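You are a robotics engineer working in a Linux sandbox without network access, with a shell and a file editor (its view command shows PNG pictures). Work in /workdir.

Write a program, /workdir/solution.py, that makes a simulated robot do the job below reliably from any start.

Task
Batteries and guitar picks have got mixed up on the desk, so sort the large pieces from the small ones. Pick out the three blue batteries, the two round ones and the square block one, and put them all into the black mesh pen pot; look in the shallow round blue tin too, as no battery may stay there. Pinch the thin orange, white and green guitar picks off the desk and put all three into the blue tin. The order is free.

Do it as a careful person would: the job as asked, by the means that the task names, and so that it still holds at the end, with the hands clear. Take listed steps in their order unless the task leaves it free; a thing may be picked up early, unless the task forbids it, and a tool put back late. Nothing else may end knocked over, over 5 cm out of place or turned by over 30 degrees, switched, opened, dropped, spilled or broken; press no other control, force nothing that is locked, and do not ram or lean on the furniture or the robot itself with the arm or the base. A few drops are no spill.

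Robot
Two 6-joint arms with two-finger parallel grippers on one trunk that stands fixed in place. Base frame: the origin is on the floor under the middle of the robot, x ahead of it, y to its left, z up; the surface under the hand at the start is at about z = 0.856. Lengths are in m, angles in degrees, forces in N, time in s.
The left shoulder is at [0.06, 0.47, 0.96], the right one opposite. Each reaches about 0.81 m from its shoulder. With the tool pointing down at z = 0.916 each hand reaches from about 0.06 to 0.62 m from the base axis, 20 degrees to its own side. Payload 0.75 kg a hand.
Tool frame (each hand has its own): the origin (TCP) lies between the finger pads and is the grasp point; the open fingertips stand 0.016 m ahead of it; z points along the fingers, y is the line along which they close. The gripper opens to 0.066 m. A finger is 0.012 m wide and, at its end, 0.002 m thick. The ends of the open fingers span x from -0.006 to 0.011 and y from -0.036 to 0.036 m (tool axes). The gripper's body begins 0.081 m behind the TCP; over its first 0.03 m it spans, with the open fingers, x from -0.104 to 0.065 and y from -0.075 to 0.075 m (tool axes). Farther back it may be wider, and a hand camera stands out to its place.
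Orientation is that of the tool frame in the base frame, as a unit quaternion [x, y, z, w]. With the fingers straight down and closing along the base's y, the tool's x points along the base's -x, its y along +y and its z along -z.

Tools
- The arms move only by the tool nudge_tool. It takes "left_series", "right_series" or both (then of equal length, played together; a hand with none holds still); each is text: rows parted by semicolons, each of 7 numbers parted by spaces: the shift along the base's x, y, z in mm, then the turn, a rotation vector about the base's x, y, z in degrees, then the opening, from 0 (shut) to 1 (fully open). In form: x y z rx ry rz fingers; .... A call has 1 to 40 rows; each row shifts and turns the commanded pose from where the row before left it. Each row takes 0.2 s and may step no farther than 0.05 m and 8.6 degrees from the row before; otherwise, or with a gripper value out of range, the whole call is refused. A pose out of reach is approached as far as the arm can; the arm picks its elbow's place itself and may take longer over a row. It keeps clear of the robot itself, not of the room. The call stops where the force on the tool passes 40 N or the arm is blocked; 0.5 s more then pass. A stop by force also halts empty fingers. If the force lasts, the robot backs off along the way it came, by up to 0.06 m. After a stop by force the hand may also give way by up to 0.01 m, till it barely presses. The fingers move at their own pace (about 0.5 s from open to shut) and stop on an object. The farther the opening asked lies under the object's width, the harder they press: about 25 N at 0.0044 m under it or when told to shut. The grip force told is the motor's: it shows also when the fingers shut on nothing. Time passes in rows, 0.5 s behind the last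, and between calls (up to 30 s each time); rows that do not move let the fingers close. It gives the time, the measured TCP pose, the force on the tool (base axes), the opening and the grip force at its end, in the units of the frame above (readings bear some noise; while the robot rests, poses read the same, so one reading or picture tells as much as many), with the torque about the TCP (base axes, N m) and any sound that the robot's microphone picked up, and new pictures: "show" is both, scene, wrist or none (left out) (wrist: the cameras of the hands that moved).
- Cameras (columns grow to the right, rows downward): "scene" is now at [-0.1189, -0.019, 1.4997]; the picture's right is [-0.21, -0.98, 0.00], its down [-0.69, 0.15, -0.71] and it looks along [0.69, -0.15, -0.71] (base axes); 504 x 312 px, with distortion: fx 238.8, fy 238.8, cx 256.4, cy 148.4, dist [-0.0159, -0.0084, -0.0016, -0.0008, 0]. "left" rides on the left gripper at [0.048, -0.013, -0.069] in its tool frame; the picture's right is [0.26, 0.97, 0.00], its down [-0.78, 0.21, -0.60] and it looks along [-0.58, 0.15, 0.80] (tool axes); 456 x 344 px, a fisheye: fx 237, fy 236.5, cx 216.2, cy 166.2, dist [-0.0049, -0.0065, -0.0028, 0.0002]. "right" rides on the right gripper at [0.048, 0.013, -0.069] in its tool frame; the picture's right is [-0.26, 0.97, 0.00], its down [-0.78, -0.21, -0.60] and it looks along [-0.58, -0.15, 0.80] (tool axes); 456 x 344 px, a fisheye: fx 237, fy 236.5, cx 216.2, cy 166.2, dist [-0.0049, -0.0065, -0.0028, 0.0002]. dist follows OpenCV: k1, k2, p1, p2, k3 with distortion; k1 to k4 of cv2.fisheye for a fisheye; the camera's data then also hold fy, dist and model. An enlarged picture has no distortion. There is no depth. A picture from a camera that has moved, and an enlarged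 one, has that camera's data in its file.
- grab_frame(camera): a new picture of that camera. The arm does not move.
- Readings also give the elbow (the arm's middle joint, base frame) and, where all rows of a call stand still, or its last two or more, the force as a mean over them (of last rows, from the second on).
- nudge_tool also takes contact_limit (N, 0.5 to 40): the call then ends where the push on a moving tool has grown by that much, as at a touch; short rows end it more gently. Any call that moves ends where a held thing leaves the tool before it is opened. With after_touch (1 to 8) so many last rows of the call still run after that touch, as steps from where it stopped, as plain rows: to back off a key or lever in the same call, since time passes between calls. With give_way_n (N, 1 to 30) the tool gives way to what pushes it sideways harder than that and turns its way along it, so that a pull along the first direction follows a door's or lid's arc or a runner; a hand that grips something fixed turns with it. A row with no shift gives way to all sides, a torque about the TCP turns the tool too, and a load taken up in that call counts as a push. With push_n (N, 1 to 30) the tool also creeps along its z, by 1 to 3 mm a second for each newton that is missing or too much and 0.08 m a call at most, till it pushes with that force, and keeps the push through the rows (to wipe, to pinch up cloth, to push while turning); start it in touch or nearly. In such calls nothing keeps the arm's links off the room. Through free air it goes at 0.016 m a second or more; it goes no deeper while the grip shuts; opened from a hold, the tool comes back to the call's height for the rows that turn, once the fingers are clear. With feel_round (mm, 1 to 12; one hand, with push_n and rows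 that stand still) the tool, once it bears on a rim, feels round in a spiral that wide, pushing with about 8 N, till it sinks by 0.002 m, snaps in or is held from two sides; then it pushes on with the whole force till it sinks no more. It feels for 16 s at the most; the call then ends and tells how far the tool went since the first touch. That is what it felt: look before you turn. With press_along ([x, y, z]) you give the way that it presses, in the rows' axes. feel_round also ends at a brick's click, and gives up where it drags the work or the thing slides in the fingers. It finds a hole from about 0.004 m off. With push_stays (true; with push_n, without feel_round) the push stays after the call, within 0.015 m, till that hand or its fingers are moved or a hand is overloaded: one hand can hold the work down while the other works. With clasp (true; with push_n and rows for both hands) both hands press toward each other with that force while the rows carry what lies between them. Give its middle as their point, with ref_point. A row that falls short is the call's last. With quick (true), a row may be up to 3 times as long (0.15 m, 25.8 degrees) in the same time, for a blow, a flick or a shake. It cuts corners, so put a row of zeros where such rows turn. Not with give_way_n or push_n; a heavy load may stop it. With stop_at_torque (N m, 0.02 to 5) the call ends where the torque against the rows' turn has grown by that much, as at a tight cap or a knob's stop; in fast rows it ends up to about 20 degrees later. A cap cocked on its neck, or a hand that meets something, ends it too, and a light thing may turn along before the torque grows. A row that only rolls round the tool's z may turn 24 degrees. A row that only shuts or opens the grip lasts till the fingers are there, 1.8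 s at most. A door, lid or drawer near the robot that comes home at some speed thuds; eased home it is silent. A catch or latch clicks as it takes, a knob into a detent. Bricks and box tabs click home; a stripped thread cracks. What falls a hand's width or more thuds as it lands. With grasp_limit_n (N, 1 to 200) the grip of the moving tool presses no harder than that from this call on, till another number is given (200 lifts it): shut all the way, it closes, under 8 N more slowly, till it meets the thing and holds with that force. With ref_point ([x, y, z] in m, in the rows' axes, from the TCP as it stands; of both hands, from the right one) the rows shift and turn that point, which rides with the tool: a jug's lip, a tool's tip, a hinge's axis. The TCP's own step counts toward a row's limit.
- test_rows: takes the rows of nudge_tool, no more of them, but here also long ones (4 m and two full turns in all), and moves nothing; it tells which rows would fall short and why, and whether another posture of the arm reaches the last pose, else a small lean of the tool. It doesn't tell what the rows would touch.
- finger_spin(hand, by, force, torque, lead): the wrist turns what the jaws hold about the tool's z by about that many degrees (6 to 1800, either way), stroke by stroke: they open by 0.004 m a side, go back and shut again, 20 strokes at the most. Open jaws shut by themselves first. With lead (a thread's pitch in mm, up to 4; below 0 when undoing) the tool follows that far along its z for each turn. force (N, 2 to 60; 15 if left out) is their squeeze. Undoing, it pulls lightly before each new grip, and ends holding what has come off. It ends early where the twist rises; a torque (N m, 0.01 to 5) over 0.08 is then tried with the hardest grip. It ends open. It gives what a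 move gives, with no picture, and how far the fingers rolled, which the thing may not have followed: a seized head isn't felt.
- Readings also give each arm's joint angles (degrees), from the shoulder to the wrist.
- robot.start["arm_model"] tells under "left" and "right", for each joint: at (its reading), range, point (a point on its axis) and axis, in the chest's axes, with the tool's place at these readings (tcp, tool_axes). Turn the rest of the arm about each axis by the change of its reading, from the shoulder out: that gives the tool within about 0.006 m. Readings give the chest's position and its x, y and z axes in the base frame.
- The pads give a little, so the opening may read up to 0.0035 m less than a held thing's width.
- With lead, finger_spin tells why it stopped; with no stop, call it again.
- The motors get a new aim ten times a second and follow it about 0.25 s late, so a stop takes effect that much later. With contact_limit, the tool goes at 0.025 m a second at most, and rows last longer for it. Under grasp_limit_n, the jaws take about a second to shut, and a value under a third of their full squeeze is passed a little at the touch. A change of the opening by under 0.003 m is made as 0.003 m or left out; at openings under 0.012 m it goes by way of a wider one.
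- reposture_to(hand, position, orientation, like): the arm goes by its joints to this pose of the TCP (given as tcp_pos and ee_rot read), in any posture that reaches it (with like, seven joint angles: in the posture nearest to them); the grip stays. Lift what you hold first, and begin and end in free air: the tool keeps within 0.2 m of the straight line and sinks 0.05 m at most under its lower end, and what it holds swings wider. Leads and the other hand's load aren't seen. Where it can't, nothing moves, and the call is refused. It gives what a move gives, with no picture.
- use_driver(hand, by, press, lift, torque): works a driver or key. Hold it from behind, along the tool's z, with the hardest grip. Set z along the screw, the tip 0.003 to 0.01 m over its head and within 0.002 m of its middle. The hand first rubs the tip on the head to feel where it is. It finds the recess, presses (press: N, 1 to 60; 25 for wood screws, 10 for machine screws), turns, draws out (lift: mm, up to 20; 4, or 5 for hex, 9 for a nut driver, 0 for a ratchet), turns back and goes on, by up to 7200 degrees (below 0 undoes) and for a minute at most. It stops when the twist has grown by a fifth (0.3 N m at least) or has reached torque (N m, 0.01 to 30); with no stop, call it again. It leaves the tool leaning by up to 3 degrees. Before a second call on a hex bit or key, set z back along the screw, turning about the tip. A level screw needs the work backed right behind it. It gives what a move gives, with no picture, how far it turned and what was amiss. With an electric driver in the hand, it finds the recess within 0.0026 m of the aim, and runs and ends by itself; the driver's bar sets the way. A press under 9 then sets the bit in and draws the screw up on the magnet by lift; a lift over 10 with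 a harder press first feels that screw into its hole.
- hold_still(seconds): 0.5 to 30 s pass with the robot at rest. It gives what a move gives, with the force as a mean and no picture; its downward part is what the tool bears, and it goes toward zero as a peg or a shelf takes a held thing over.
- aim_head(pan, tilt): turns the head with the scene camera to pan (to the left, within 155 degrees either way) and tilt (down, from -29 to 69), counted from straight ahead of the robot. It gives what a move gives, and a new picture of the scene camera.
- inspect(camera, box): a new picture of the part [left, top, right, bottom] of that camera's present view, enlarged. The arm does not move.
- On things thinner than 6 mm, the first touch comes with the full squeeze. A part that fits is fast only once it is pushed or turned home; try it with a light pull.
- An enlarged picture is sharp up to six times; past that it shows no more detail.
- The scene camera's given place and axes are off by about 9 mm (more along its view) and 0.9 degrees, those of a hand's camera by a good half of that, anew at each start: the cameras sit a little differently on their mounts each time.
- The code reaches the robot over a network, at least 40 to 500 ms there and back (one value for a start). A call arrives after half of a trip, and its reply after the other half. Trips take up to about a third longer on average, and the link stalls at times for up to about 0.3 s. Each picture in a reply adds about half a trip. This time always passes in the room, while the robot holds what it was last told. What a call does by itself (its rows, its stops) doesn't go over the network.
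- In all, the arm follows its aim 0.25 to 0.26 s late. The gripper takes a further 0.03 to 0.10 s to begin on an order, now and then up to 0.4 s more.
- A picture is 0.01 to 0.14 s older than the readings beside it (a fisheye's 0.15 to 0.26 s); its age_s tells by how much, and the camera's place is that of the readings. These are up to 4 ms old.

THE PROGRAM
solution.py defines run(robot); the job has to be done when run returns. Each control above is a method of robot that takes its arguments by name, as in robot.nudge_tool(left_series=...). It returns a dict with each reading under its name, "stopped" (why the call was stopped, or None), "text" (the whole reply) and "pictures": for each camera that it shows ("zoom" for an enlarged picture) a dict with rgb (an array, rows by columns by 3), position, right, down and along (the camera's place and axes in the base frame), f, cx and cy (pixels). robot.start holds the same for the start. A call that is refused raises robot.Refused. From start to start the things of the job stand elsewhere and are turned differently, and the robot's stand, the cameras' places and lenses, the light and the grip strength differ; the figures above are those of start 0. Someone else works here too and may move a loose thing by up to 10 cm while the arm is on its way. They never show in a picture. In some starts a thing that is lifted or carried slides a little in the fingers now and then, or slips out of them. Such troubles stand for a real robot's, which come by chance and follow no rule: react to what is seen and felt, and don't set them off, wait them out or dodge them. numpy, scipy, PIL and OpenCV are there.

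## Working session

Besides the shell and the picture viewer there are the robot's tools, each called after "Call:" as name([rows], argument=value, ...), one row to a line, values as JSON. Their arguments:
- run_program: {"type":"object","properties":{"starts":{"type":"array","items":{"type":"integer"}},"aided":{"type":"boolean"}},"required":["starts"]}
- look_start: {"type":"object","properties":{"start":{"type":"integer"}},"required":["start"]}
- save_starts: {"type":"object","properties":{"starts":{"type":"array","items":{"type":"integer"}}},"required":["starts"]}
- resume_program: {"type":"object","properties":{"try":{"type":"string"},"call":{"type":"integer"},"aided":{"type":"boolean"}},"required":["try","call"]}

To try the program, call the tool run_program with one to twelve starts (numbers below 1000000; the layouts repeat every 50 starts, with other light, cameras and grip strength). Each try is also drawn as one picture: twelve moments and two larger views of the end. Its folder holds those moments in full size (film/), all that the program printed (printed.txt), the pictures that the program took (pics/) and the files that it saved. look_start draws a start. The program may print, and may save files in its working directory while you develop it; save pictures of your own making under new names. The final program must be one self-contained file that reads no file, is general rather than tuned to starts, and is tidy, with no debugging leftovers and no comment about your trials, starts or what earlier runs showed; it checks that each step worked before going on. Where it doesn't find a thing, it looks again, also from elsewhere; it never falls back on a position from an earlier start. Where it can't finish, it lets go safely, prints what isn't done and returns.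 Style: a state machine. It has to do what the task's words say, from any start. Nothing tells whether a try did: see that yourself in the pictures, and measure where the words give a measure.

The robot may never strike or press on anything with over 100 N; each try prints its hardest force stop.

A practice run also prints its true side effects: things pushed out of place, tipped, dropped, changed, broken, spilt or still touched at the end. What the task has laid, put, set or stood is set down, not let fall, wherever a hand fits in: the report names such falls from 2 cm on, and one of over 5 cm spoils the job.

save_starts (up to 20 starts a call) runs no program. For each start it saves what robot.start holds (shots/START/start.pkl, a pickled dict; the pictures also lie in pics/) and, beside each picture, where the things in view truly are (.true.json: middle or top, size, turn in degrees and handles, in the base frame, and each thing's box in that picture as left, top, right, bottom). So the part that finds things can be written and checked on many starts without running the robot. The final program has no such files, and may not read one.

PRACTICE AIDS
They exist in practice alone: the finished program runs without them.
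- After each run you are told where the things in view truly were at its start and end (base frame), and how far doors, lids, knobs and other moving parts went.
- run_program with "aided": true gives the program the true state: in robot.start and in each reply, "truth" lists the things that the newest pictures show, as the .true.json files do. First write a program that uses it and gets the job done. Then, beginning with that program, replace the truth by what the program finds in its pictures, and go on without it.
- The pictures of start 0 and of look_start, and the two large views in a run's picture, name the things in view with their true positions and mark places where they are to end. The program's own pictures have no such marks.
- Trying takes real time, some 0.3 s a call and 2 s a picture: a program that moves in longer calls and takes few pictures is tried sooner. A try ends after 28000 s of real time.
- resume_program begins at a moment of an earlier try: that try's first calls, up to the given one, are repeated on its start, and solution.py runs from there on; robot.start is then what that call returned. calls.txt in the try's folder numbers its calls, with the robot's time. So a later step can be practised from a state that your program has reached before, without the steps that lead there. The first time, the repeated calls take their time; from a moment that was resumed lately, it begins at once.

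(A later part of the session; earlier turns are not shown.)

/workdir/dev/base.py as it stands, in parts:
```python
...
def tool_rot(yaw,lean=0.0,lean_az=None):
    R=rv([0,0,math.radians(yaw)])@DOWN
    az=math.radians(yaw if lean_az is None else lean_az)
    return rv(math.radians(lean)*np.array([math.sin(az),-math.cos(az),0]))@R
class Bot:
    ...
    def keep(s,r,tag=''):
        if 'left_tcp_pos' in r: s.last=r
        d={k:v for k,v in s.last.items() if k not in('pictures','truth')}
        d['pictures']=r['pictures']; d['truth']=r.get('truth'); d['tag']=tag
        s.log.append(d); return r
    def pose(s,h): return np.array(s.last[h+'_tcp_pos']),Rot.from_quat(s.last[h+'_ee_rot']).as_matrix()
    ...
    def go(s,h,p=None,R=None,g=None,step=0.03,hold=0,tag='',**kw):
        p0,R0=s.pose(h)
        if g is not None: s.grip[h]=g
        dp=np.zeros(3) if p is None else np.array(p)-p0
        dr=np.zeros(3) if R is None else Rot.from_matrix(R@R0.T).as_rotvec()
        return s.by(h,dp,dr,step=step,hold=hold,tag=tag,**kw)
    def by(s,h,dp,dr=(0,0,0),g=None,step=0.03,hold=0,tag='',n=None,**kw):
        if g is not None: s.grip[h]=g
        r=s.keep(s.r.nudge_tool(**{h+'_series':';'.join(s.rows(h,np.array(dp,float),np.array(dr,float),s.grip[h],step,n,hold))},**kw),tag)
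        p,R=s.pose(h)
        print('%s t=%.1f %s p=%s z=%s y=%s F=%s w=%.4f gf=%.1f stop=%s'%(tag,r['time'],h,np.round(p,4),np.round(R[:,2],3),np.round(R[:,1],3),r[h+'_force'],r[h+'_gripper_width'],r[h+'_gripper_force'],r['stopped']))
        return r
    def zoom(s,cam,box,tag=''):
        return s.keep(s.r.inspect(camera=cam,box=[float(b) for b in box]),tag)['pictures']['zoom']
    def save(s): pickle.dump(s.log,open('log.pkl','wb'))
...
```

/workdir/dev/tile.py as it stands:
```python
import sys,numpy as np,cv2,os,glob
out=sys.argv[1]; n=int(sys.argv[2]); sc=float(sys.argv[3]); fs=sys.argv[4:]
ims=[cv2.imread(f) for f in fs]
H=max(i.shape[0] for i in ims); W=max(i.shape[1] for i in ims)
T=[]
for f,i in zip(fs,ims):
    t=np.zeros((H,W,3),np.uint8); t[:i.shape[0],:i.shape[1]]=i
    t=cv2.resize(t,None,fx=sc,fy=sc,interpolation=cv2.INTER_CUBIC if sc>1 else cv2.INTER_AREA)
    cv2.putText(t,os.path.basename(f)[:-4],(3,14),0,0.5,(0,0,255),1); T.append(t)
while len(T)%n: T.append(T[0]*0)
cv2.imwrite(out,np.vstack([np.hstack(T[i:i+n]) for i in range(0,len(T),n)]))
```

View /workdir/dev/t.png

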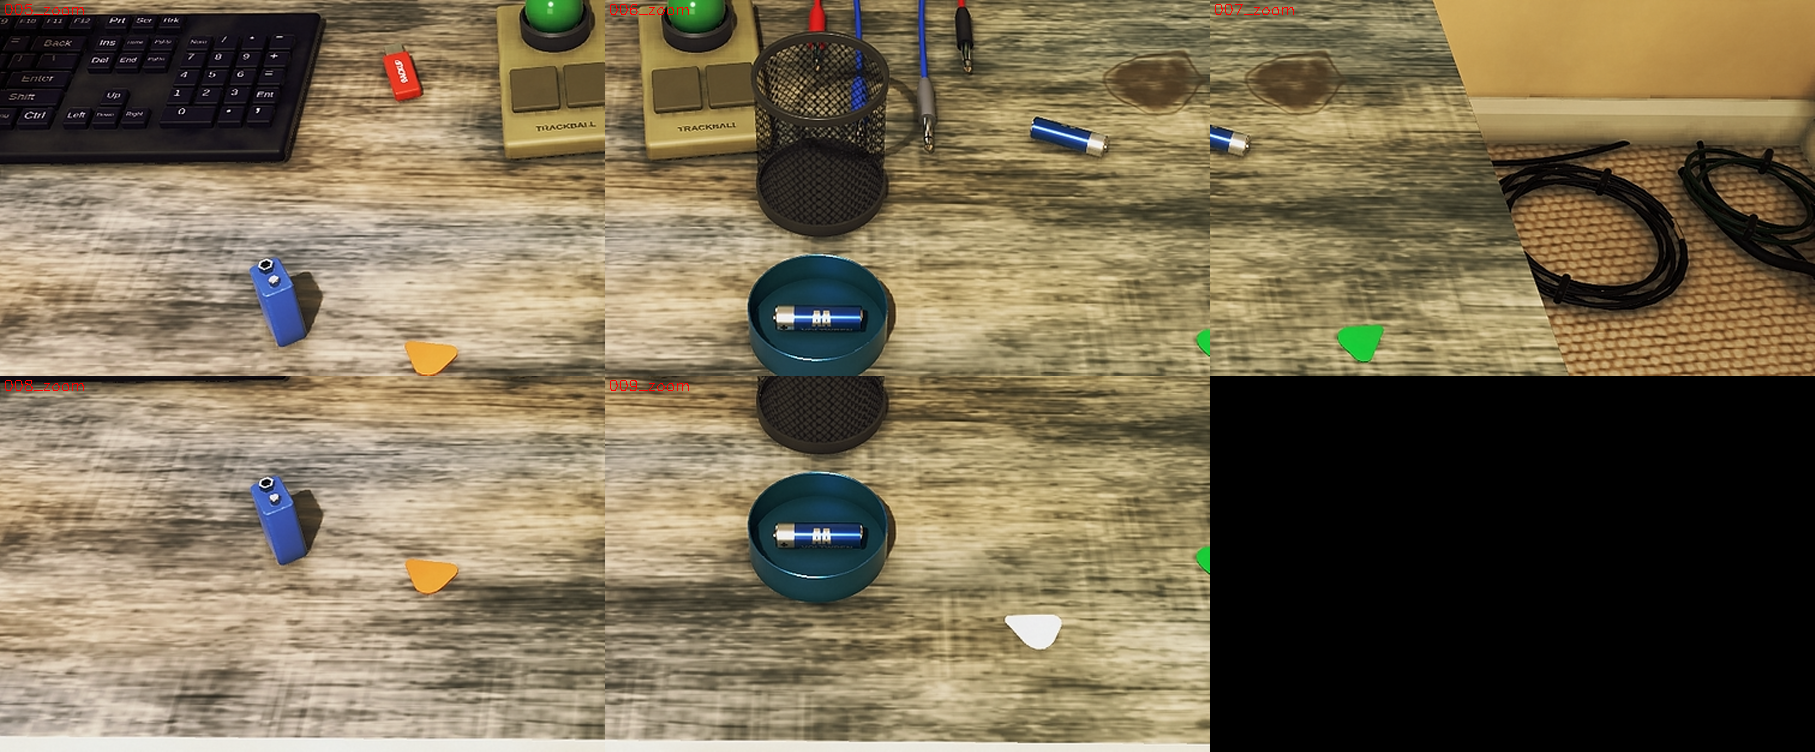

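View /workdir/dev/t2.png

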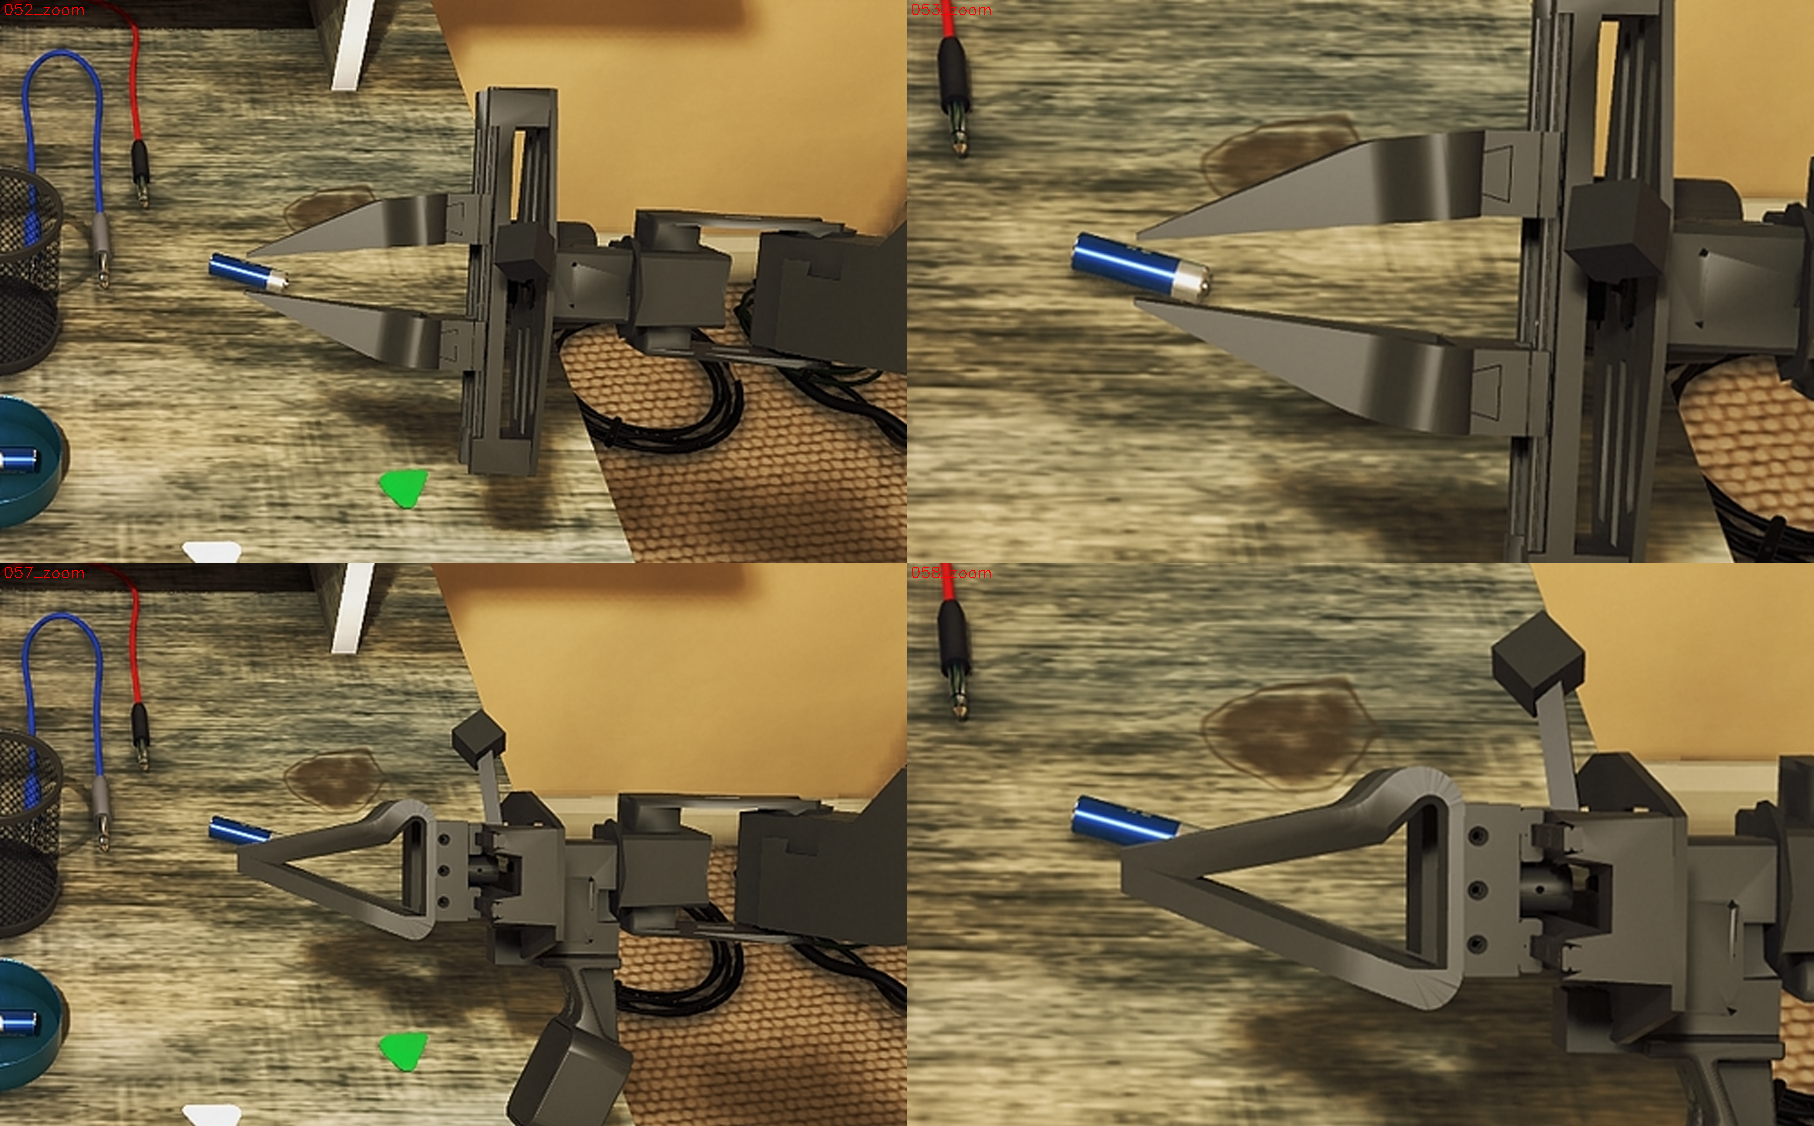

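```bash
cd /workdir; cat > dev/vis.py <<'E'
import numpy as np, cv2, math
from scipy.spatial.transform import Rotation as Rot
from scipy.optimize import least_squares
DESK=0.856
def rv(v): return Rot.from_rotvec(v).as_matrix()
class View:
    def __init__(s,pic):
        s.rgb=pic['rgb']; s.p=np.array(pic['position'],float)
        u,_,vt=np.linalg.svd(np.stack([pic['right'],pic['down'],pic['along']],1)); s.R=u@vt
        s.f=np.array([pic['f'],pic.get('fy',pic['f'])]); s.c=np.array([pic['cx'],pic['cy']])
        s.k=np.array(pic['dist']) if pic.get('model')=='fisheye' else None
    def pix(s,d):
        if s.k is None: return d[...,:2]/np.maximum(d[...,2:],1e-6)*s.f+s.c
        r=np.hypot(d[...,0],d[...,1])+1e-12; t=np.arctan2(r,d[...,2]); t2=t*t
        td=t*(1+t2*(s.k[0]+t2*(s.k[1]+t2*(s.k[2]+t2*s.k[3]))))
        return d[...,:2]*(td/r)[...,None]*s.f+s.c
    def project(s,P): return s.pix((P-s.p)@s.R)
    def bearing(s,uv):
        q=(np.asarray(uv,float)-s.c)/s.f
        if s.k is None:
            d=np.concatenate([q,np.ones(q.shape[:-1]+(1,))],-1); return d/np.linalg.norm(d,axis=-1,keepdims=True)
        td=np.linalg.norm(q,axis=-1)+1e-12; t=td.copy()
        for _ in range(6):
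            t2=t*t; t=td/(1+t2*(s.k[0]+t2*(s.k[1]+t2*(s.k[2]+t2*s.k[3]))))
        return np.concatenate([q*(np.sin(t)/td)[...,None],np.cos(t)[...,None]],-1)
    def on_plane(s,uv,z=DESK):
        d=s.bearing(uv)@s.R.T
        return s.p+d*((z-s.p[2])/d[...,2:])
class Grid:
    def __init__(s,x0,x1,y0,y1,res):
        s.x0,s.y0,s.res=x0,y0,res; s.shape=(int(round((x1-x0)/res)),int(round((y1-y0)/res)))
    def world(s,uv,z=DESK):
        uv=np.asarray(uv,float)
        return np.stack([s.x0+uv[...,1]*s.res,s.y0+uv[...,0]*s.res,np.full(uv.shape[:-1],z)],-1)
    def cell(s,P): return np.stack([(P[...,1]-s.y0)/s.res,(P[...,0]-s.x0)/s.res],-1)
    def points(s,z=DESK):
        v,u=np.mgrid[:s.shape[0],:s.shape[1]]; return s.world(np.stack([u,v],-1),z)
def warp(view,grid,img,mask=None,z=DESK):
    uv=view.project(grid.points(z)).astype(np.float32)
    H,W=img.shape[:2]
    out=cv2.remap(img,uv[...,0],uv[...,1],cv2.INTER_LINEAR,borderMode=cv2.BORDER_REPLICATE)
    ok=(uv[...,0]>1)&(uv[...,0]<W-2)&(uv[...,1]>1)&(uv[...,1]<H-2)
    if mask is not None: ok&=cv2.remap(mask.astype(np.uint8),uv[...,0],uv[...,1],cv2.INTER_NEAREST)>0
    return out,ok,uv
def mosaic(views,grid):
    acc=np.zeros(grid.shape+(3,),np.float32); w=np.zeros(grid.shape,np.float32)
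    for v in views:
        im,ok,uv=warp(v,grid,v.rgb.astype(np.float32)); H,W=v.rgb.shape[:2]
        wt=np.clip(np.minimum(np.minimum(uv[...,0],W-1-uv[...,0]),np.minimum(uv[...,1],H-1-uv[...,1])),0,40)*ok
        acc+=im*wt[...,None]; w+=wt
    return acc/np.maximum(w,1e-6)[...,None],w>0
def grain(gray,ok,s1=0.8,s2=5):
    m=ok.astype(np.float32); g=np.log(gray+20)*m
    def blur(a,s): return cv2.GaussianBlur(a,(0,0),s)/np.maximum(cv2.GaussianBlur(m,(0,0),s),1e-3)
    d=(blur(g,s1)-blur(g,s2))*m
    return (d/np.sqrt(blur(d*d,2*s2)+0.012**2)).astype(np.float32)
E
cat > dev/t1.py <<'E'
import sys; sys.path.insert(0,'dev')
from vis import *
import pickle
log=pickle.load(open('runs/004_start0/log.pkl','rb'))
V=[View(d['pictures']['zoom']) for d in log if d['tag']=='survey']
G=Grid(0.26,0.76,-0.45,0.45,0.001)
M,ok=mosaic(V,G)
g=grain(M.mean(2),ok)
out=[M[:,:,::-1],np.repeat((128+50*g)[...,None],3,2)]
cv2.imwrite('dev/t.png',np.vstack(out).clip(0,255).astype(np.uint8))
W=[View(d['pictures']['right']) for d in log if d['tag']=='h' and 'right' in d['pictures']]
out=[]
for v in W:
    im,k,_=warp(v,G,v.rgb.astype(np.float32)); out.append(np.hstack([(im[:,:600,::-1]*k[:,:600,None]),np.repeat((128+50*grain(im.mean(2),k))[:,:600,None],3,2)]))
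cv2.imwrite('dev/t2.png',np.vstack(out).clip(0,255).astype(np.uint8))
print([d['truth'] for d in log if d['tag']=='h'][0])
E
python3 dev/t1.py; p=runs/004_start0/pics; python3 dev/tile.py dev/t3.png 4 1 $p/01[1-8]*.png $p/041_right.png
```

```text
[{'name': 'aa battery', 'centre': [0.43, 0.0, 0.867], 'size': [0.05, 0.014, 0.015], 'yaw': -90.0, 'tilt': 0, 'foot_top_z': [0.86, 0.874]}, {'name': 'pen pot', 'centre': [0.545, 0.0, 0.905], 'size': [0.08, 0.08, 0.098], 'yaw': -90.0, 'tilt': 0, 'foot_top_z': [0.856, 0.954]}, {'name': 'aa battery', 'centre': [0.591, -0.163, 0.863], 'size': [0.05, 0.014, 0.015], 'yaw': 68.0, 'tilt': 0, 'foot_top_z': [0.856, 0.87]}, {'name': 'block battery', 'centre': [0.429, 0.226, 0.88], 'size': [0.026, 0.018, 0.048], 'yaw': 32.0, 'tilt': 0, 'foot_top_z': [0.856, 0.904]}, {'name': 'guitar pick', 'centre': [0.41, 0.142, 0.857], 'size': [0.026, 0.03, 0.001], 'yaw': 144.0, 'tilt': 0, 'foot_top_z': [0.856, 0.857]}, {'name': 'pick tin', 'centre': [0.43, 0.0, 0.867], 'size': [0.08, 0.08, 0.022], 'yaw': -90.0, 'tilt': 0, 'foot_top_z': [0.856, 0.878]}, {'name': 'guitar pick', 'centre': [0.374, -0.119, 0.857], 'size': [0.026, 0.03, 0.001], 'yaw': 153.0, 'tilt': 0, 'foot_top_z': [0.856, 0.857]}, {'name': 'guitar pick', 'centre': [0.423, -0.235, 0.857], 'size': [0.026, 0.03, 0.001], 'yaw': 34.0, 'tilt': 0, 'foot_top_z': [0.856, 0.857]}, {'name': 'patch cable plug', 'centre': [0.613, -0.07, 0.862], 'size': [0.07, 0.012, 0.012], 'yaw': 180.0, 'tilt': 0, 'foot_top_z': [0.856, 0.868]}, {'name': 'patch cable plug', 'centre': [0.613, -0.025, 0.862], 'size': [0.07, 0.012, 0.012], 'yaw': -180.0, 'tilt': 0, 'foot_top_z': [0.856, 0.868]}, {'name': 'patch cable plug', 'centre': [0.693, -0.1, 0.862], 'size': [0.07, 0.012, 0.012], 'yaw': 180.0, 'tilt': 0, 'foot_top_z':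 [0.856, 0.868]}, {'name': 'Space key', 'centre': [0.587, 0.56, 0.873], 'handles': [[0.587, 0.56, 0.876]], 'moves': 'slides', 'axis': [0.0, 0.0, -1.0], 'now': -0.0, 'shut_open': [0.0, 0.003]}, {'name': 'right Shift key', 'centre': [0.609, 0.434, 0.873], 'handles': [[0.609, 0.434, 0.876]], 'moves': 'slides', 'axis': [0.0, 0.0, -1.0], 'now': -0.0, 'shut_open': [0.0, 0.003]}, {'name': 'lower channel strip output knob', 'centre': [0.794, -0.177, 1.05], 'handles': [[0.79, -0.177, 1.05]], 'moves': 'turns', 'axis': [1.0, 0.0, 0.0], 'pivot': [0.804, -0.177, 1.05], 'now': 0.0, 'shut_open': [-135.0, 135.0]}, {'name': 'Right key', 'centre': [0.592, 0.355, 0.873], 'handles': [[0.592, 0.355, 0.876]], 'moves': 'slides', 'axis': [0.0, 0.0, -1.0], 'now': -0.0, 'shut_open': [0.0, 0.003]}, {'name': 'limiter output knob', 'centre': [0.794, -0.181, 0.997], 'handles': [[0.79, -0.18, 0.996]], 'moves': 'turns', 'axis': [1.0, 0.0, 0.0], 'pivot': [0.804, -0.18, 0.996], 'now': 0.0, 'shut_open': [-135.0, 135.0]}]
```

View /workdir/dev/t.png

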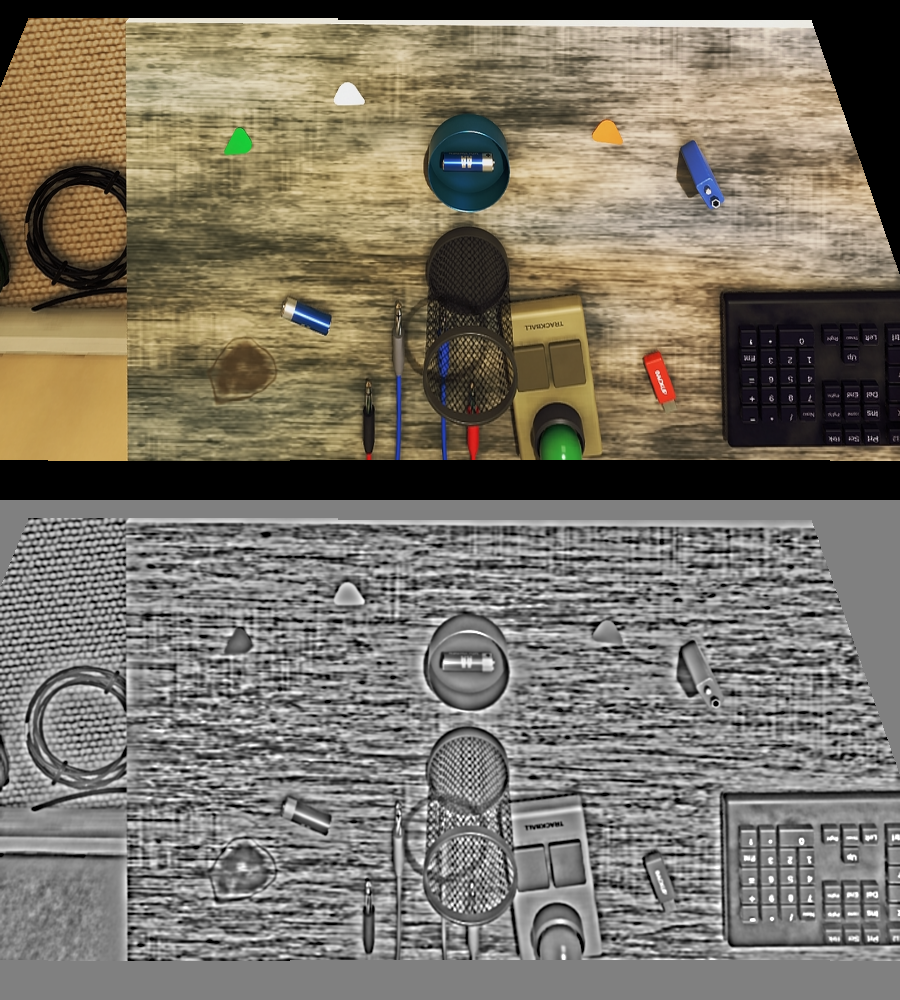

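View /workdir/dev/t3.png

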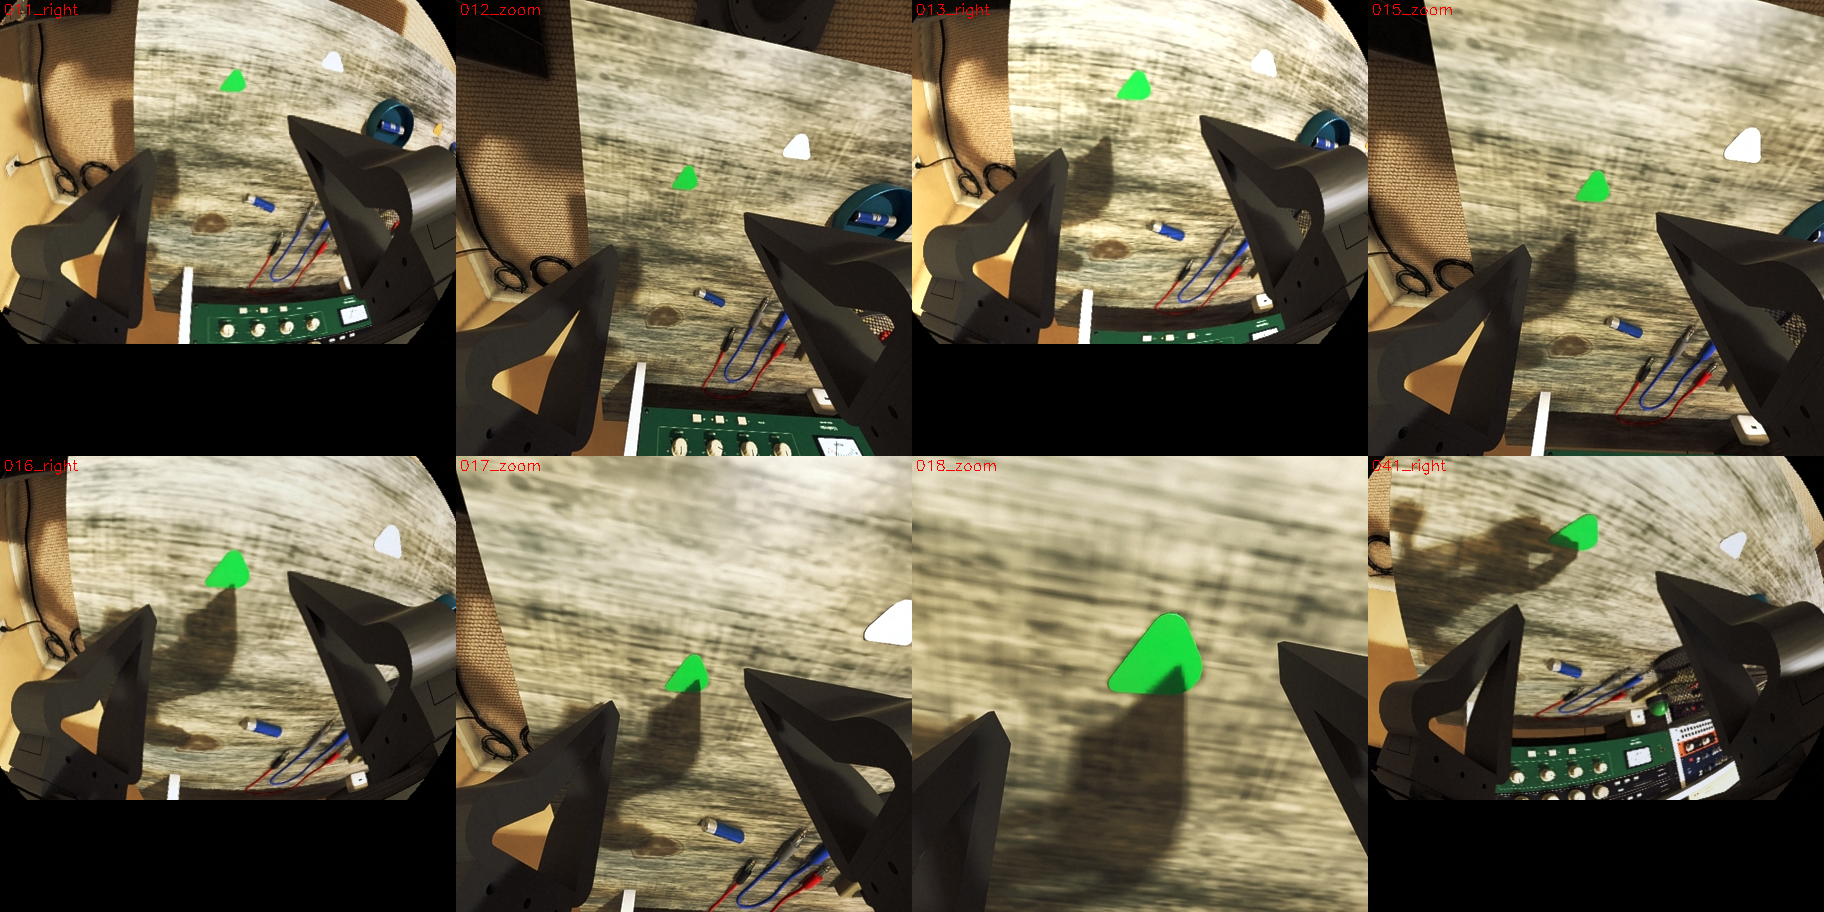

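```bash
cd /workdir; cat >> dev/vis.py <<'E'
TIP=np.array([0.0025,0,0.016])
def finger_points(w,sign):
    s=np.linspace(0,0.09,16)
    hx=np.interp(s,[0,.051,.073,.082],[.006,.0205,.029,.026])
    yi=w/2+0.085*s; yo=w/2+np.interp(s,[0,.055,.09],[.0015,.0245,.028])
    return np.concatenate([np.stack([a*hx,sign*y,-s],1) for a in(-1,1) for y in(yi,yo)])+TIP
def clear_mask(view,Rt,pt,w,margin):
    H,W=view.rgb.shape[:2]; m=np.zeros((H,W),np.uint8)
    for sg in(-1,1):
        uv=view.project(finger_points(w,sg)@Rt.T+pt)
        cv2.fillConvexPoly(m,cv2.convexHull(np.round(uv).astype(np.int32)),1)
    m=cv2.dilate(m,cv2.getStructuringElement(cv2.MORPH_ELLIPSE,(2*margin+1,)*2))
    v,u=np.mgrid[:H,:W]
    return (m==0)&(np.hypot(u-view.c[0],v-view.c[1])<230)
def match(view,mask,G,gmap,okmap,search,half=16,stride=14,reach=0.30,nmax=120,minscore=0.35):
    """pairs (pixel in the view, place on the map)"""
    c=G.cell(view.p+np.array([view.R[0,2],view.R[1,2],0])*0.05); n=int(reach/G.res)
    u0,v0=max(0,int(c[0])-n),max(0,int(c[1])-n); u1,v1=min(G.shape[1],int(c[0])+n),min(G.shape[0],int(c[1])+n)
    L=Grid(G.x0+v0*G.res,G.x0+v1*G.res,G.y0+u0*G.res,G.y0+u1*G.res,G.res)
    gray=view.rgb.astype(np.float32).mean(2)
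    im,ok,uv=warp(view,L,cv2.GaussianBlur(gray,(0,0),0.6),mask)
    P=L.points(); d=P-view.p; dist=np.linalg.norm(d,axis=2)
    coarse=dist**2/(view.p[2]-DESK)/view.f[0]
    ok&=coarse<0.0035
    g=grain(im,ok)
    full=cv2.erode((ok&okmap[v0:v1,u0:u1]).astype(np.uint8),np.ones((2*half+1,)*2,np.uint8),borderValue=0)
    vs,us=np.nonzero(full[::stride,::stride]); vs*=stride; us*=stride
    if len(vs)>nmax:
        k=np.linspace(0,len(vs)-1,nmax).astype(int); vs,us=vs[k],us[k]
    A=[];B=[];S=[]
    for v,u in zip(vs,us):
        t=g[v-half:v+half+1,u-half:u+half+1]
        a,b=max(0,v+v0-half-search),max(0,u+u0-half-search)
        r=cv2.matchTemplate(gmap[a:v+v0+half+search+1,b:u+u0+half+search+1],t,cv2.TM_CCOEFF_NORMED)
        _,sc,_,(j,i)=cv2.minMaxLoc(r)
        if sc<minscore or not(0<i<r.shape[0]-1 and 0<j<r.shape[1]-1): continue
        di=(r[i-1,j]-r[i+1,j])/(2*(r[i-1,j]-2*sc+r[i+1,j])-1e-9); dj=(r[i,j-1]-r[i,j+1])/(2*(r[i,j-1]-2*sc+r[i,j+1])-1e-9)
        A.append(uv[v,u]); B.append([b+j+dj+half,a+i+di+half]); S.append(sc)
    return np.array(A).reshape(-1,2),G.world(np.array(B).reshape(-1,2)),np.array(S),len(vs)
def fit_pose(view,uv,P,tol,prior=None):
    b=view.bearing(uv); R0,p0=view.R,view.p
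    def res(x):
        d=b@(rv(x[:3])@R0).T; p=p0+x[3:]
        e=(p+d*((DESK-p[2])/np.minimum(d[:,2:],-0.05))-P)[:,:2]/tol
        return np.concatenate([e.ravel(),x[:3]/0.1,x[3:]/0.03])
    r=least_squares(res,np.zeros(6),loss='cauchy',x_scale=[1,1,1,.1,.1,.1])
    view.R=rv(r.x[:3])@R0; view.p=p0+r.x[3:]
    return np.linalg.norm(r.fun[:-6].reshape(-1,2),axis=1)*tol
def locate(view,mask,G,gmap,okmap,search=45,verbose=False):
    uv,P,S,n=match(view,mask,G,gmap,okmap,search,half=18)
    if len(uv)<6: return None
    Q=view.on_plane(uv)
    H,inl=cv2.findHomography(Q[:,:2]*1000,P[:,:2]*1000,cv2.RANSAC,3.0,maxIters=3000)
    if H is None: return None
    inl=inl.ravel()>0
    if verbose: print('   first',n,len(uv),inl.sum(),np.median(S).round(2),end=' ')
    fit_pose(view,uv[inl],P[inl],0.004)
    for sr in(8,4):
        uv,P,S,n=match(view,mask,G,gmap,okmap,sr,half=12,stride=10,nmax=250,minscore=0.45)
        if len(uv)<8: return None
        e=fit_pose(view,uv,P,0.001)
        if verbose: print('|',n,len(uv),(e<0.0015).sum(),np.median(S).round(2),'%.2f'%(np.median(e)*1000),end=' ')
    k=e<0.002
    return uv[k],P[k]
E
cat > dev/t1.py <<'E'
import sys; sys.path.insert(0,'dev')
from vis import *
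import pickle,time,copy
np.set_printoptions(precision=1,suppress=True,linewidth=200)
log=pickle.load(open('runs/004_start0/log.pkl','rb'))
V=[View(d['pictures']['zoom']) for d in log if d['tag']=='survey']
G=Grid(0.26,0.76,-0.45,0.45,0.001)
def build():
    M,ok=mosaic(V,G); return M,ok,grain(M.mean(2),ok)
def allviews(sel,verbose):
    out=[]
    for d in log:
        if d['tag'] not in sel: continue
        for h in('right','left'):
            if h not in d['pictures']: continue
            v=View(d['pictures'][h]); pt=np.array(d[h+'_tcp_pos']); Rt=Rot.from_quat(d[h+'_ee_rot']).as_matrix()
            m=clear_mask(v,Rt,pt,d[h+'_gripper_width'],12)
            R0,p0=v.R.copy(),v.p.copy(); t=time.time()
            r=locate(v,m,G,g,ok,verbose=verbose)
            if r is None: print('fail'); continue
            dR=v.R@R0.T; tcp=v.p+dR@(pt-p0)
            print(d['tag'],h,'rot',np.degrees(Rot.from_matrix(dR).as_rotvec()),'tcp',(tcp-pt)*1000,'%.2fs'%(time.time()-t),pt*1000)
            out.append((v,)+r)
    return out
M,ok,g=build()
W=allviews(('start','h','far'),True)
# refine scene tilt
c=V[0].p
def res(x):
    E=[]
    for i,(v,uv,P) in enumerate(W):
        d=(P-c)@rv([x[0],x[1],0]).T; Q=c+d*((DESK-c[2])/d[:,2:])
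        y=x[2+6*i:8+6*i]; b=v.bearing(uv)@(rv(y[:3])@v.R).T; p=v.p+y[3:]
        E.append(((p+b*((DESK-p[2])/b[:,2:]))-Q)[:,:2].ravel()*1000)
    return np.concatenate(E)
WW=W
for W in [[w] for w in WW]+[WW]:
    r=least_squares(res,np.zeros(2+6*len(W)),loss='cauchy',f_scale=0.5,x_scale='jac'); print('tilt',np.degrees(r.x[:2]).round(2).tolist(),np.median(abs(r.fun)))
for v in V: v.R=rv([r.x[0],r.x[1],0])@v.R
M,ok,g=build()
allviews(('start','h','far','small','rot'),True)
E
python3 dev/t1.py
```

```text
   first 120 99 79 0.77 | 250 217 203 0.86 0.48 | 250 217 204 0.86 0.49 start right rot [-0.4  2.3  3.7] tcp [-20.9   9.4   4.4] 0.22s [ 305.4 -178.9 1141.1]
   first 120 118 108 0.73 | 250 240 223 0.81 0.47 | 250 236 222 0.81 0.46 start left rot [ 2.7  1.3 -1.2] tcp [-13.4  18.7  -0.1] 0.21s [ 269.7  105.8 1140.3]
   first 120 103 86 0.84 | 250 196 172 0.91 0.59 | 250 193 177 0.92 0.53 h right rot [0.7 2.3 3. ] tcp [-28.4   2.9   8.1] 0.25s [ 415.1 -240.1 1032.9]
   first 120 112 92 0.75 | 250 196 173 0.9 0.49 | 250 188 171 0.9 0.47 h right rot [0.3 2.4 3.8] tcp [-26.4  11.1  11.8] 0.24s [ 421.5 -232.1  965.7]
   first 120 113 100 0.63 | 250 210 191 0.87 0.44 | 250 201 185 0.88 0.43 h right rot [0.3 2.5 3.7] tcp [-26.4  12.5  15.4] 0.23s [ 418.9 -234.2  910. ]
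   first 120 116 87 0.68 | 250 193 160 0.86 0.62 | 250 179 163 0.88 0.53 far right rot [-0.9  1.9  4.1] tcp [-23.   -1.1   3.2] 0.29s [429.1 -28.8 946.8]
   first 120 108 90 0.7 | 250 200 168 0.91 0.65 | 250 184 161 0.92 0.60 far right rot [0.4 2.  4.7] tcp [-19.8  14.8   9.5] 0.26s [ 382.7 -118.   916.5]
   first 120 96 64 0.62 | 250 226 163 0.88 0.54 | 250 214 159 0.9 0.59 far right rot [-1.6  2.7  3.3] tcp [-37.5  12.   -0.6] 0.31s [ 553.1 -162.1  942.9]
   first 120 103 94 0.79 | 250 207 187 0.9 0.60 | 250 202 188 0.9 0.60 far right rot [0.2 1.8 4.4] tcp [-15.4  12.9  -3. ] 0.24s [ 361.  -196.5 1087.5]
tilt [-0.82, -0.34] 0.12032289608471247
tilt [-0.79, -0.57] 0.14756730664554352
tilt [-0.77, -0.64] 0.071785819019482
tilt [-0.79, -0.64] 0.08692044027761026
tilt [-0.79, -0.65] 0.11311272323666355
tilt [-0.63, -0.82] 0.10726209341688436
tilt [-0.76, -0.69] 0.08006416436193153
tilt [-0.67, -0.69] 0.09364370332894112
tilt [-0.72, -0.52] 0.08045379072334213
tilt [-0.73, -0.66] 0.10670862612138787
   first 120 109 98 0.76 | 250 224 222 0.86 0.22 | 250 223 221 0.86 0.21 start right rot [-1.1  1.9  3.9] tcp [-12.1   2.5  10.7] 0.22s [ 305.4 -178.9 1141.1]
   first 120 119 117 0.77 | 250 241 225 0.81 0.30 | 250 238 222 0.81 0.28 start left rot [ 2.3  0.4 -0.9] tcp [-8.3 13.1 -0.5] 0.21s [ 269.7  105.8 1140.3]
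   first 120 104 90 0.81 | 250 200 189 0.93 0.16 | 250 201 198 0.93 0.17 h right rot [-0.1  2.2  2.9] tcp [-15.7  -6.6  15.3] 0.22s [ 415.1 -240.1 1032.9]
   first 120 107 92 0.73 | 250 201 186 0.91 0.20 | 250 192 188 0.92 0.17 h right rot [-0.4  2.4  3.6] tcp [-13.4   0.9  16.7] 0.24s [ 421.5 -232.1  965.7]
   first 120 111 93 0.58 | 250 206 194 0.88 0.20 | 250 198 193 0.89 0.18 h right rot [-0.3  2.4  3.5] tcp [-13.    1.6  18.4] 0.22s [ 418.9 -234.2  910. ]
   first 120 115 100 0.68 | 250 200 196 0.88 0.21 | 250 200 198 0.88 0.20 small right rot [-0.3  2.4  3.5] tcp [-13.5   1.6  11.1] 0.23s [ 418.2 -234.8  906.1]
   first 120 106 95 0.67 | 250 200 194 0.88 0.18 | 250 198 196 0.88 0.17 small right rot [-0.3  2.4  3.5] tcp [-13.7   1.3  10.6] 0.23s [ 418.7 -234.8  904.7]
   first 120 110 95 0.64 | 250 200 195 0.88 0.19 | 250 194 192 0.88 0.18 small right rot [-0.3  2.4  3.5] tcp [-14.1   1.5  10.5] 0.23s [ 421.9 -234.9  905.1]
   first 120 110 95 0.66 | 250 204 196 0.87 0.25 | 250 197 196 0.88 0.18 small right rot [-0.3  2.5  3.5] tcp [-13.7   1.3  10.3] 0.24s [ 422.1 -234.8  905.2]
   first 120 109 95 0.65 | 250 206 198 0.87 0.22 | 250 197 196 0.88 0.18 small right rot [-0.3  2.4  3.5] tcp [-13.6   1.3  10.4] 0.25s [ 422.  -234.8  905.1]
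   first 120 111 92 0.65 | 250 204 195 0.88 0.20 | 250 200 197 0.88 0.16 small right rot [-0.2  2.4  3.5] tcp [-13.2   1.6  10.9] 0.24s [ 420.2 -235.9  903.2]
   first 120 108 95 0.66 | 250 204 197 0.88 0.19 | 250 202 200 0.87 0.18 small right rot [-0.2  2.4  3.5] tcp [-13.1   0.7  10.5] 0.23s [ 419.4 -234.5  902.8]
   first 120 109 96 0.66 | 250 203 196 0.88 0.19 | 250 200 196 0.88 0.18 small right rot [-0.3  2.5  3.5] tcp [-13.3   0.9  10.6] 0.24s [ 418.4 -233.1  902.8]
   first 120 110 97 0.67 | 250 205 192 0.88 0.20 | 250 199 193 0.89 0.18 small right rot [-0.3  2.5  3.5] tcp [-13.3   0.9  10.5] 0.23s [ 417.7 -232.1  903.2]
   first 120 111 99 0.66 | 250 208 195 0.88 0.20 | 250 204 197 0.88 0.17 small right rot [-0.3  2.5  3.5] tcp [-13.5   1.2  10.6] 0.25s [ 417.7 -231.6  903.4]
   first 120 112 99 0.67 | 250 207 196 0.88 0.18 | 250 199 191 0.89 0.17 small right rot [-0.3  2.5  3.6] tcp [-13.7   1.7  10.6] 0.24s [ 418.3 -232.2  903. ]
   first 120 108 94 0.66 | 250 202 196 0.87 0.19 | 250 202 200 0.88 0.17 small right rot [-0.3  2.5  3.5] tcp [-13.9   1.7  10.9] 0.24s [ 419.3 -234.   903. ]
   first 120 110 95 0.66 | 250 204 196 0.87 0.18 | 250 204 202 0.89 0.17 small right rot [-0.2  2.5  3.5] tcp [-13.7   1.3  10.6] 0.25s [ 419.2 -234.1  902.9]
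   first 120 110 93 0.65 | 250 203 194 0.87 0.20 | 250 201 195 0.88 0.19 small right rot [-0.2  2.4  3.5] tcp [-13.2   1.6  10.4] 0.24s [ 418.4 -234.6  902.9]
   first 120 112 94 0.65 | 250 201 192 0.87 0.19 | 250 198 194 0.88 0.17 small right rot [-0.3  2.5  3.5] tcp [-13.2   1.2  10.6] 0.24s [ 418.  -235.1  903.1]
   first 120 112 95 0.65 | 250 203 192 0.88 0.21 | 250 196 193 0.88 0.17 small right rot [-0.3  2.6  3.5] tcp [-13.5   1.1  10.7] 0.24s [ 418.4 -234.9  903.1]
   first 120 117 109 0.87 | 250 225 212 0.93 0.15 | 250 219 211 0.94 0.14 rot right rot [-0.1  2.9  2. ] tcp [-9.7 -3.4  9.3] 0.24s [ 419.4 -236.9  908.1]
   first 120 92 80 0.61 | 250 170 166 0.86 0.15 | 250 174 167 0.86 0.14 rot right rot [-0.7  2.3  3.8] tcp [-13.7   7.8   9.8] 0.24s [ 420.7 -235.1  920. ]
   first 120 116 113 0.75 | 250 221 213 0.9 0.17 | 250 216 214 0.91 0.17 rot right rot [-1.3  2.2  2.6] tcp [-13.6  -2.    2.6] 0.23s [ 421.1 -232.   922.9]
   first 120 118 107 0.73 | 250 236 215 0.93 0.22 | 250 233 218 0.93 0.22 rot right rot [0.6 3.  1.9] tcp [-3.3 -5.2  9.7] 0.24s [ 419.6 -237.9  931.5]
   first 120 115 87 0.68 | 250 191 157 0.87 0.33 | 250 182 167 0.88 0.24 far right rot [-1.4  1.9  4.3] tcp [-10.9  -9.6   6.1] 0.26s [429.1 -28.8 946.8]
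   first 120 106 86 0.68 | 250 201 168 0.92 0.25 | 250 184 161 0.93 0.18 far right rot [-0.   1.7  4.8] tcp [-7.6  5.6 11.2] 0.29s [ 382.7 -118.   916.5]
   first 120 118 93 0.68 | 250 219 181 0.88 0.24 | 250 202 182 0.91 0.20 far right rot [-1.9  2.5  3.7] tcp [-22.5   1.2   2.8] 0.27s [ 553.1 -162.1  942.9]
   first 120 107 100 0.77 | 250 210 200 0.9 0.18 | 250 205 198 0.91 0.15 far right rot [-0.4  1.5  4.6] tcp [-4.9  4.7  3. ] 0.23s [ 361.  -196.5 1087.5]
```

```bash
cd /workdir; cat > dev/e2.py <<'E'
def run(robot):
    b=Bot(robot); b.keep(robot.start,'start')
    for h,sg in (('right',-1),('left',1)):
        b.go(h,[0.36,sg*0.2,0.96],tool_rot(0),hold=2)
        for g in (1,0.6,0.3,0.08):
            r=b.by(h,[0,0,0],g=g,hold=2,show='wrist',tag='tipraw')
            v=View(r['pictures'][h]); p,R=b.pose(h); w=r[h+'_gripper_width']
            for s in (-1,1):
                u,vv=v.project(p+R@(TIP+[0,s*w/2,-0.005]))
                b.zoom(h,[u-38,vv-38,u+38,vv+38],'tip %s %d'%(h,s))
    b.save()
E
cat dev/base.py dev/vis.py dev/e2.py > solution.py
```

```text
(no output)
```

Call:
run_program(starts=[0])

```text
start 0: the program ran to its end; ended at 20 s after 26 calls; force stops 0; side effects: none; picture: runs/005_start0/film.png
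truly, at the start (base frame, m): aa battery middle [0.43, 0.0, 0.867], turned -90.0 degrees; pen pot middle [0.545, 0.0, 0.905], turned -90.0 degrees; aa battery middle [0.591, -0.163, 0.863], turned 68.0 degrees; block battery middle [0.429, 0.226, 0.88], turned 32.0 degrees; guitar pick middle [0.41, 0.142, 0.857], turned 144.0 degrees; pick tin middle [0.43, 0.0, 0.867], turned -90.0 degrees; guitar pick middle [0.374, -0.119, 0.857], turned 153.0 degrees; guitar pick middle [0.423, -0.235, 0.857], turned 34.0 degrees; patch cable plug middle [0.613, -0.07, 0.862], turned 180.0 degrees; left click button middle [0.621, 0.097, 0.876], slid to -0.0 (shut 0.0, open 0.001); right click button middle [0.626, 0.061, 0.876], slid to -0.0 (shut 0.0, open 0.001)
truly, at the end (base frame, m): aa battery middle [0.43, 0.0, 0.867], turned -90.0 degrees; pen pot middle [0.545, 0.0, 0.905], turned -90.0 degrees; aa battery middle [0.591, -0.163, 0.863], turned 68.0 degrees; block battery middle [0.429, 0.226, 0.88], turned 32.0 degrees; guitar pick middle [0.41, 0.142, 0.857], turned 144.0 degrees; pick tin middle [0.43, 0.0, 0.867], turned -90.0 degrees; guitar pick middle [0.374, -0.119, 0.857], turned 153.0 degrees; guitar pick middle [0.423, -0.235, 0.857], turned 34.0 degrees; desk down button middle [0.296, -0.135, 0.819], slid to -0.0 (shut 0.0, open 0.002); desk up button middle [0.296, -0.118, 0.819], slid to -0.0 (shut 0.0, open 0.002); desk 2 button middle [0.296, -0.101, 0.819], slid to -0.0 (shut 0.0, open 0.002); desk 1 button middle [0.296, -0.084, 0.819], slid to -0.0 (shut 0.0, open 0.002); number pad comma key middle [0.594, 0.274, 0.873], slid to -0.0 (shut 0.0, open 0.003); number pad Ent key middle [0.613, 0.274, 0.873], slid to -0.0 (shut 0.0, open 0.003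); number pad equals key middle [0.632, 0.275, 0.873], slid to -0.0 (shut 0.0, open 0.003); left click button middle [0.621, 0.097, 0.876], slid to -0.0 (shut 0.0, open 0.001)
truly, parts that move: left click button slides from 0 (shut) to 1 (open) mm: -0 at the start, -0 to -0 on the way, -0 at the end; right click button slides from 0 (shut) to 1 (open) mm: -0 at the start, -0 to -0 on the way, -0 at the end; limiter output knob turns from -135 (shut) to 135 (open) degrees: 0 at the start, 0 to 0 on the way, 0 at the end; desk down button slides from 0 (shut) to 2 (open) mm: -0 at the start, -0 to -0 on the way, -0 at the end; desk up button slides from 0 (shut) to 2 (open) mm: -0 at the start, -0 to -0 on the way, -0 at the end; desk 2 button slides from 0 (shut) to 2 (open) mm: -0 at the start, -0 to -0 on the way, -0 at the end; desk 1 button slides from 0 (shut) to 2 (open) mm: -0 at the start, -0 to -0 on the way, -0 at the end; number pad comma key slides from 0 (shut) to 3 (open) mm: -0 at the start, -0 to -0 on the way, -0 at the end
 t=2.4 right p=[ 0.3577 -0.201   0.9674] z=[ 0.01   0.008 -1.   ] y=[-0.002  1.     0.008] F=[1.0, 2.0, 7.1] w=0.0661 gf=0.0 stop=None
tipraw t=3.6 right p=[ 0.3576 -0.2012  0.967 ] z=[ 0.01   0.008 -1.   ] y=[-0.     1.     0.008] F=[-1.1, 1.3, 6.2] w=0.0661 gf=0.0 stop=None
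tipraw t=5.6 right p=[ 0.3574 -0.2012  0.9656] z=[ 0.006  0.01  -1.   ] y=[-0.    1.    0.01] F=[1.4, 2.6, 5.9] w=0.0400 gf=0.0 stop=None
tipraw t=7.6 right p=[ 0.3576 -0.2008  0.965 ] z=[ 0.008  0.012 -1.   ] y=[-0.     1.     0.012] F=[2.1, 0.3, 6.2] w=0.0200 gf=0.0 stop=None
tipraw t=9.5 right p=[ 0.3574 -0.2016  0.9641] z=[ 0.006  0.008 -1.   ] y=[-0.     1.     0.008] F=[0.1, 0.1, 5.3] w=0.0061 gf=0.1 stop=None
 t=12.7 left p=[0.3574 0.2027 0.9657] z=[ 0.006 -0.008 -1.   ] y=[ 0.002  1.    -0.008] F=[4.9, -3.5, 5.2] w=0.0661 gf=0.0 stop=None
tipraw t=13.9 left p=[0.3573 0.2029 0.9653] z=[ 0.006 -0.008 -1.   ] y=[ 0.     1.    -0.008] F=[3.0, -3.9, 5.6] w=0.0661 gf=0.1 stop=None
tipraw t=15.9 left p=[0.3571 0.2029 0.9648] z=[ 0.002 -0.008 -1.   ] y=[ 0.     1.    -0.008] F=[0.0, -1.1, 2.9] w=0.0400 gf=0.1 stop=None
tipraw t=17.8 left p=[0.3568 0.2029 0.9645] z=[ 0.   -0.01 -1.  ] y=[ 0.    1.   -0.01] F=[0.5, -2.4, 3.4] w=0.0200 gf=0.0 stop=None
tipraw t=19.8 left p=[0.3574 0.2029 0.9642] z=[ 0.002 -0.012 -1.   ] y=[-0.002  1.    -0.012] F=[2.1, -3.1, 4.0] w=0.0061 gf=0.0 stop=None
```

```bash
cd /workdir; p=runs/005_start0/pics; python3 dev/tile.py dev/t.png 4 1 $p/*zoom.png
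```

```text
(no output)
```

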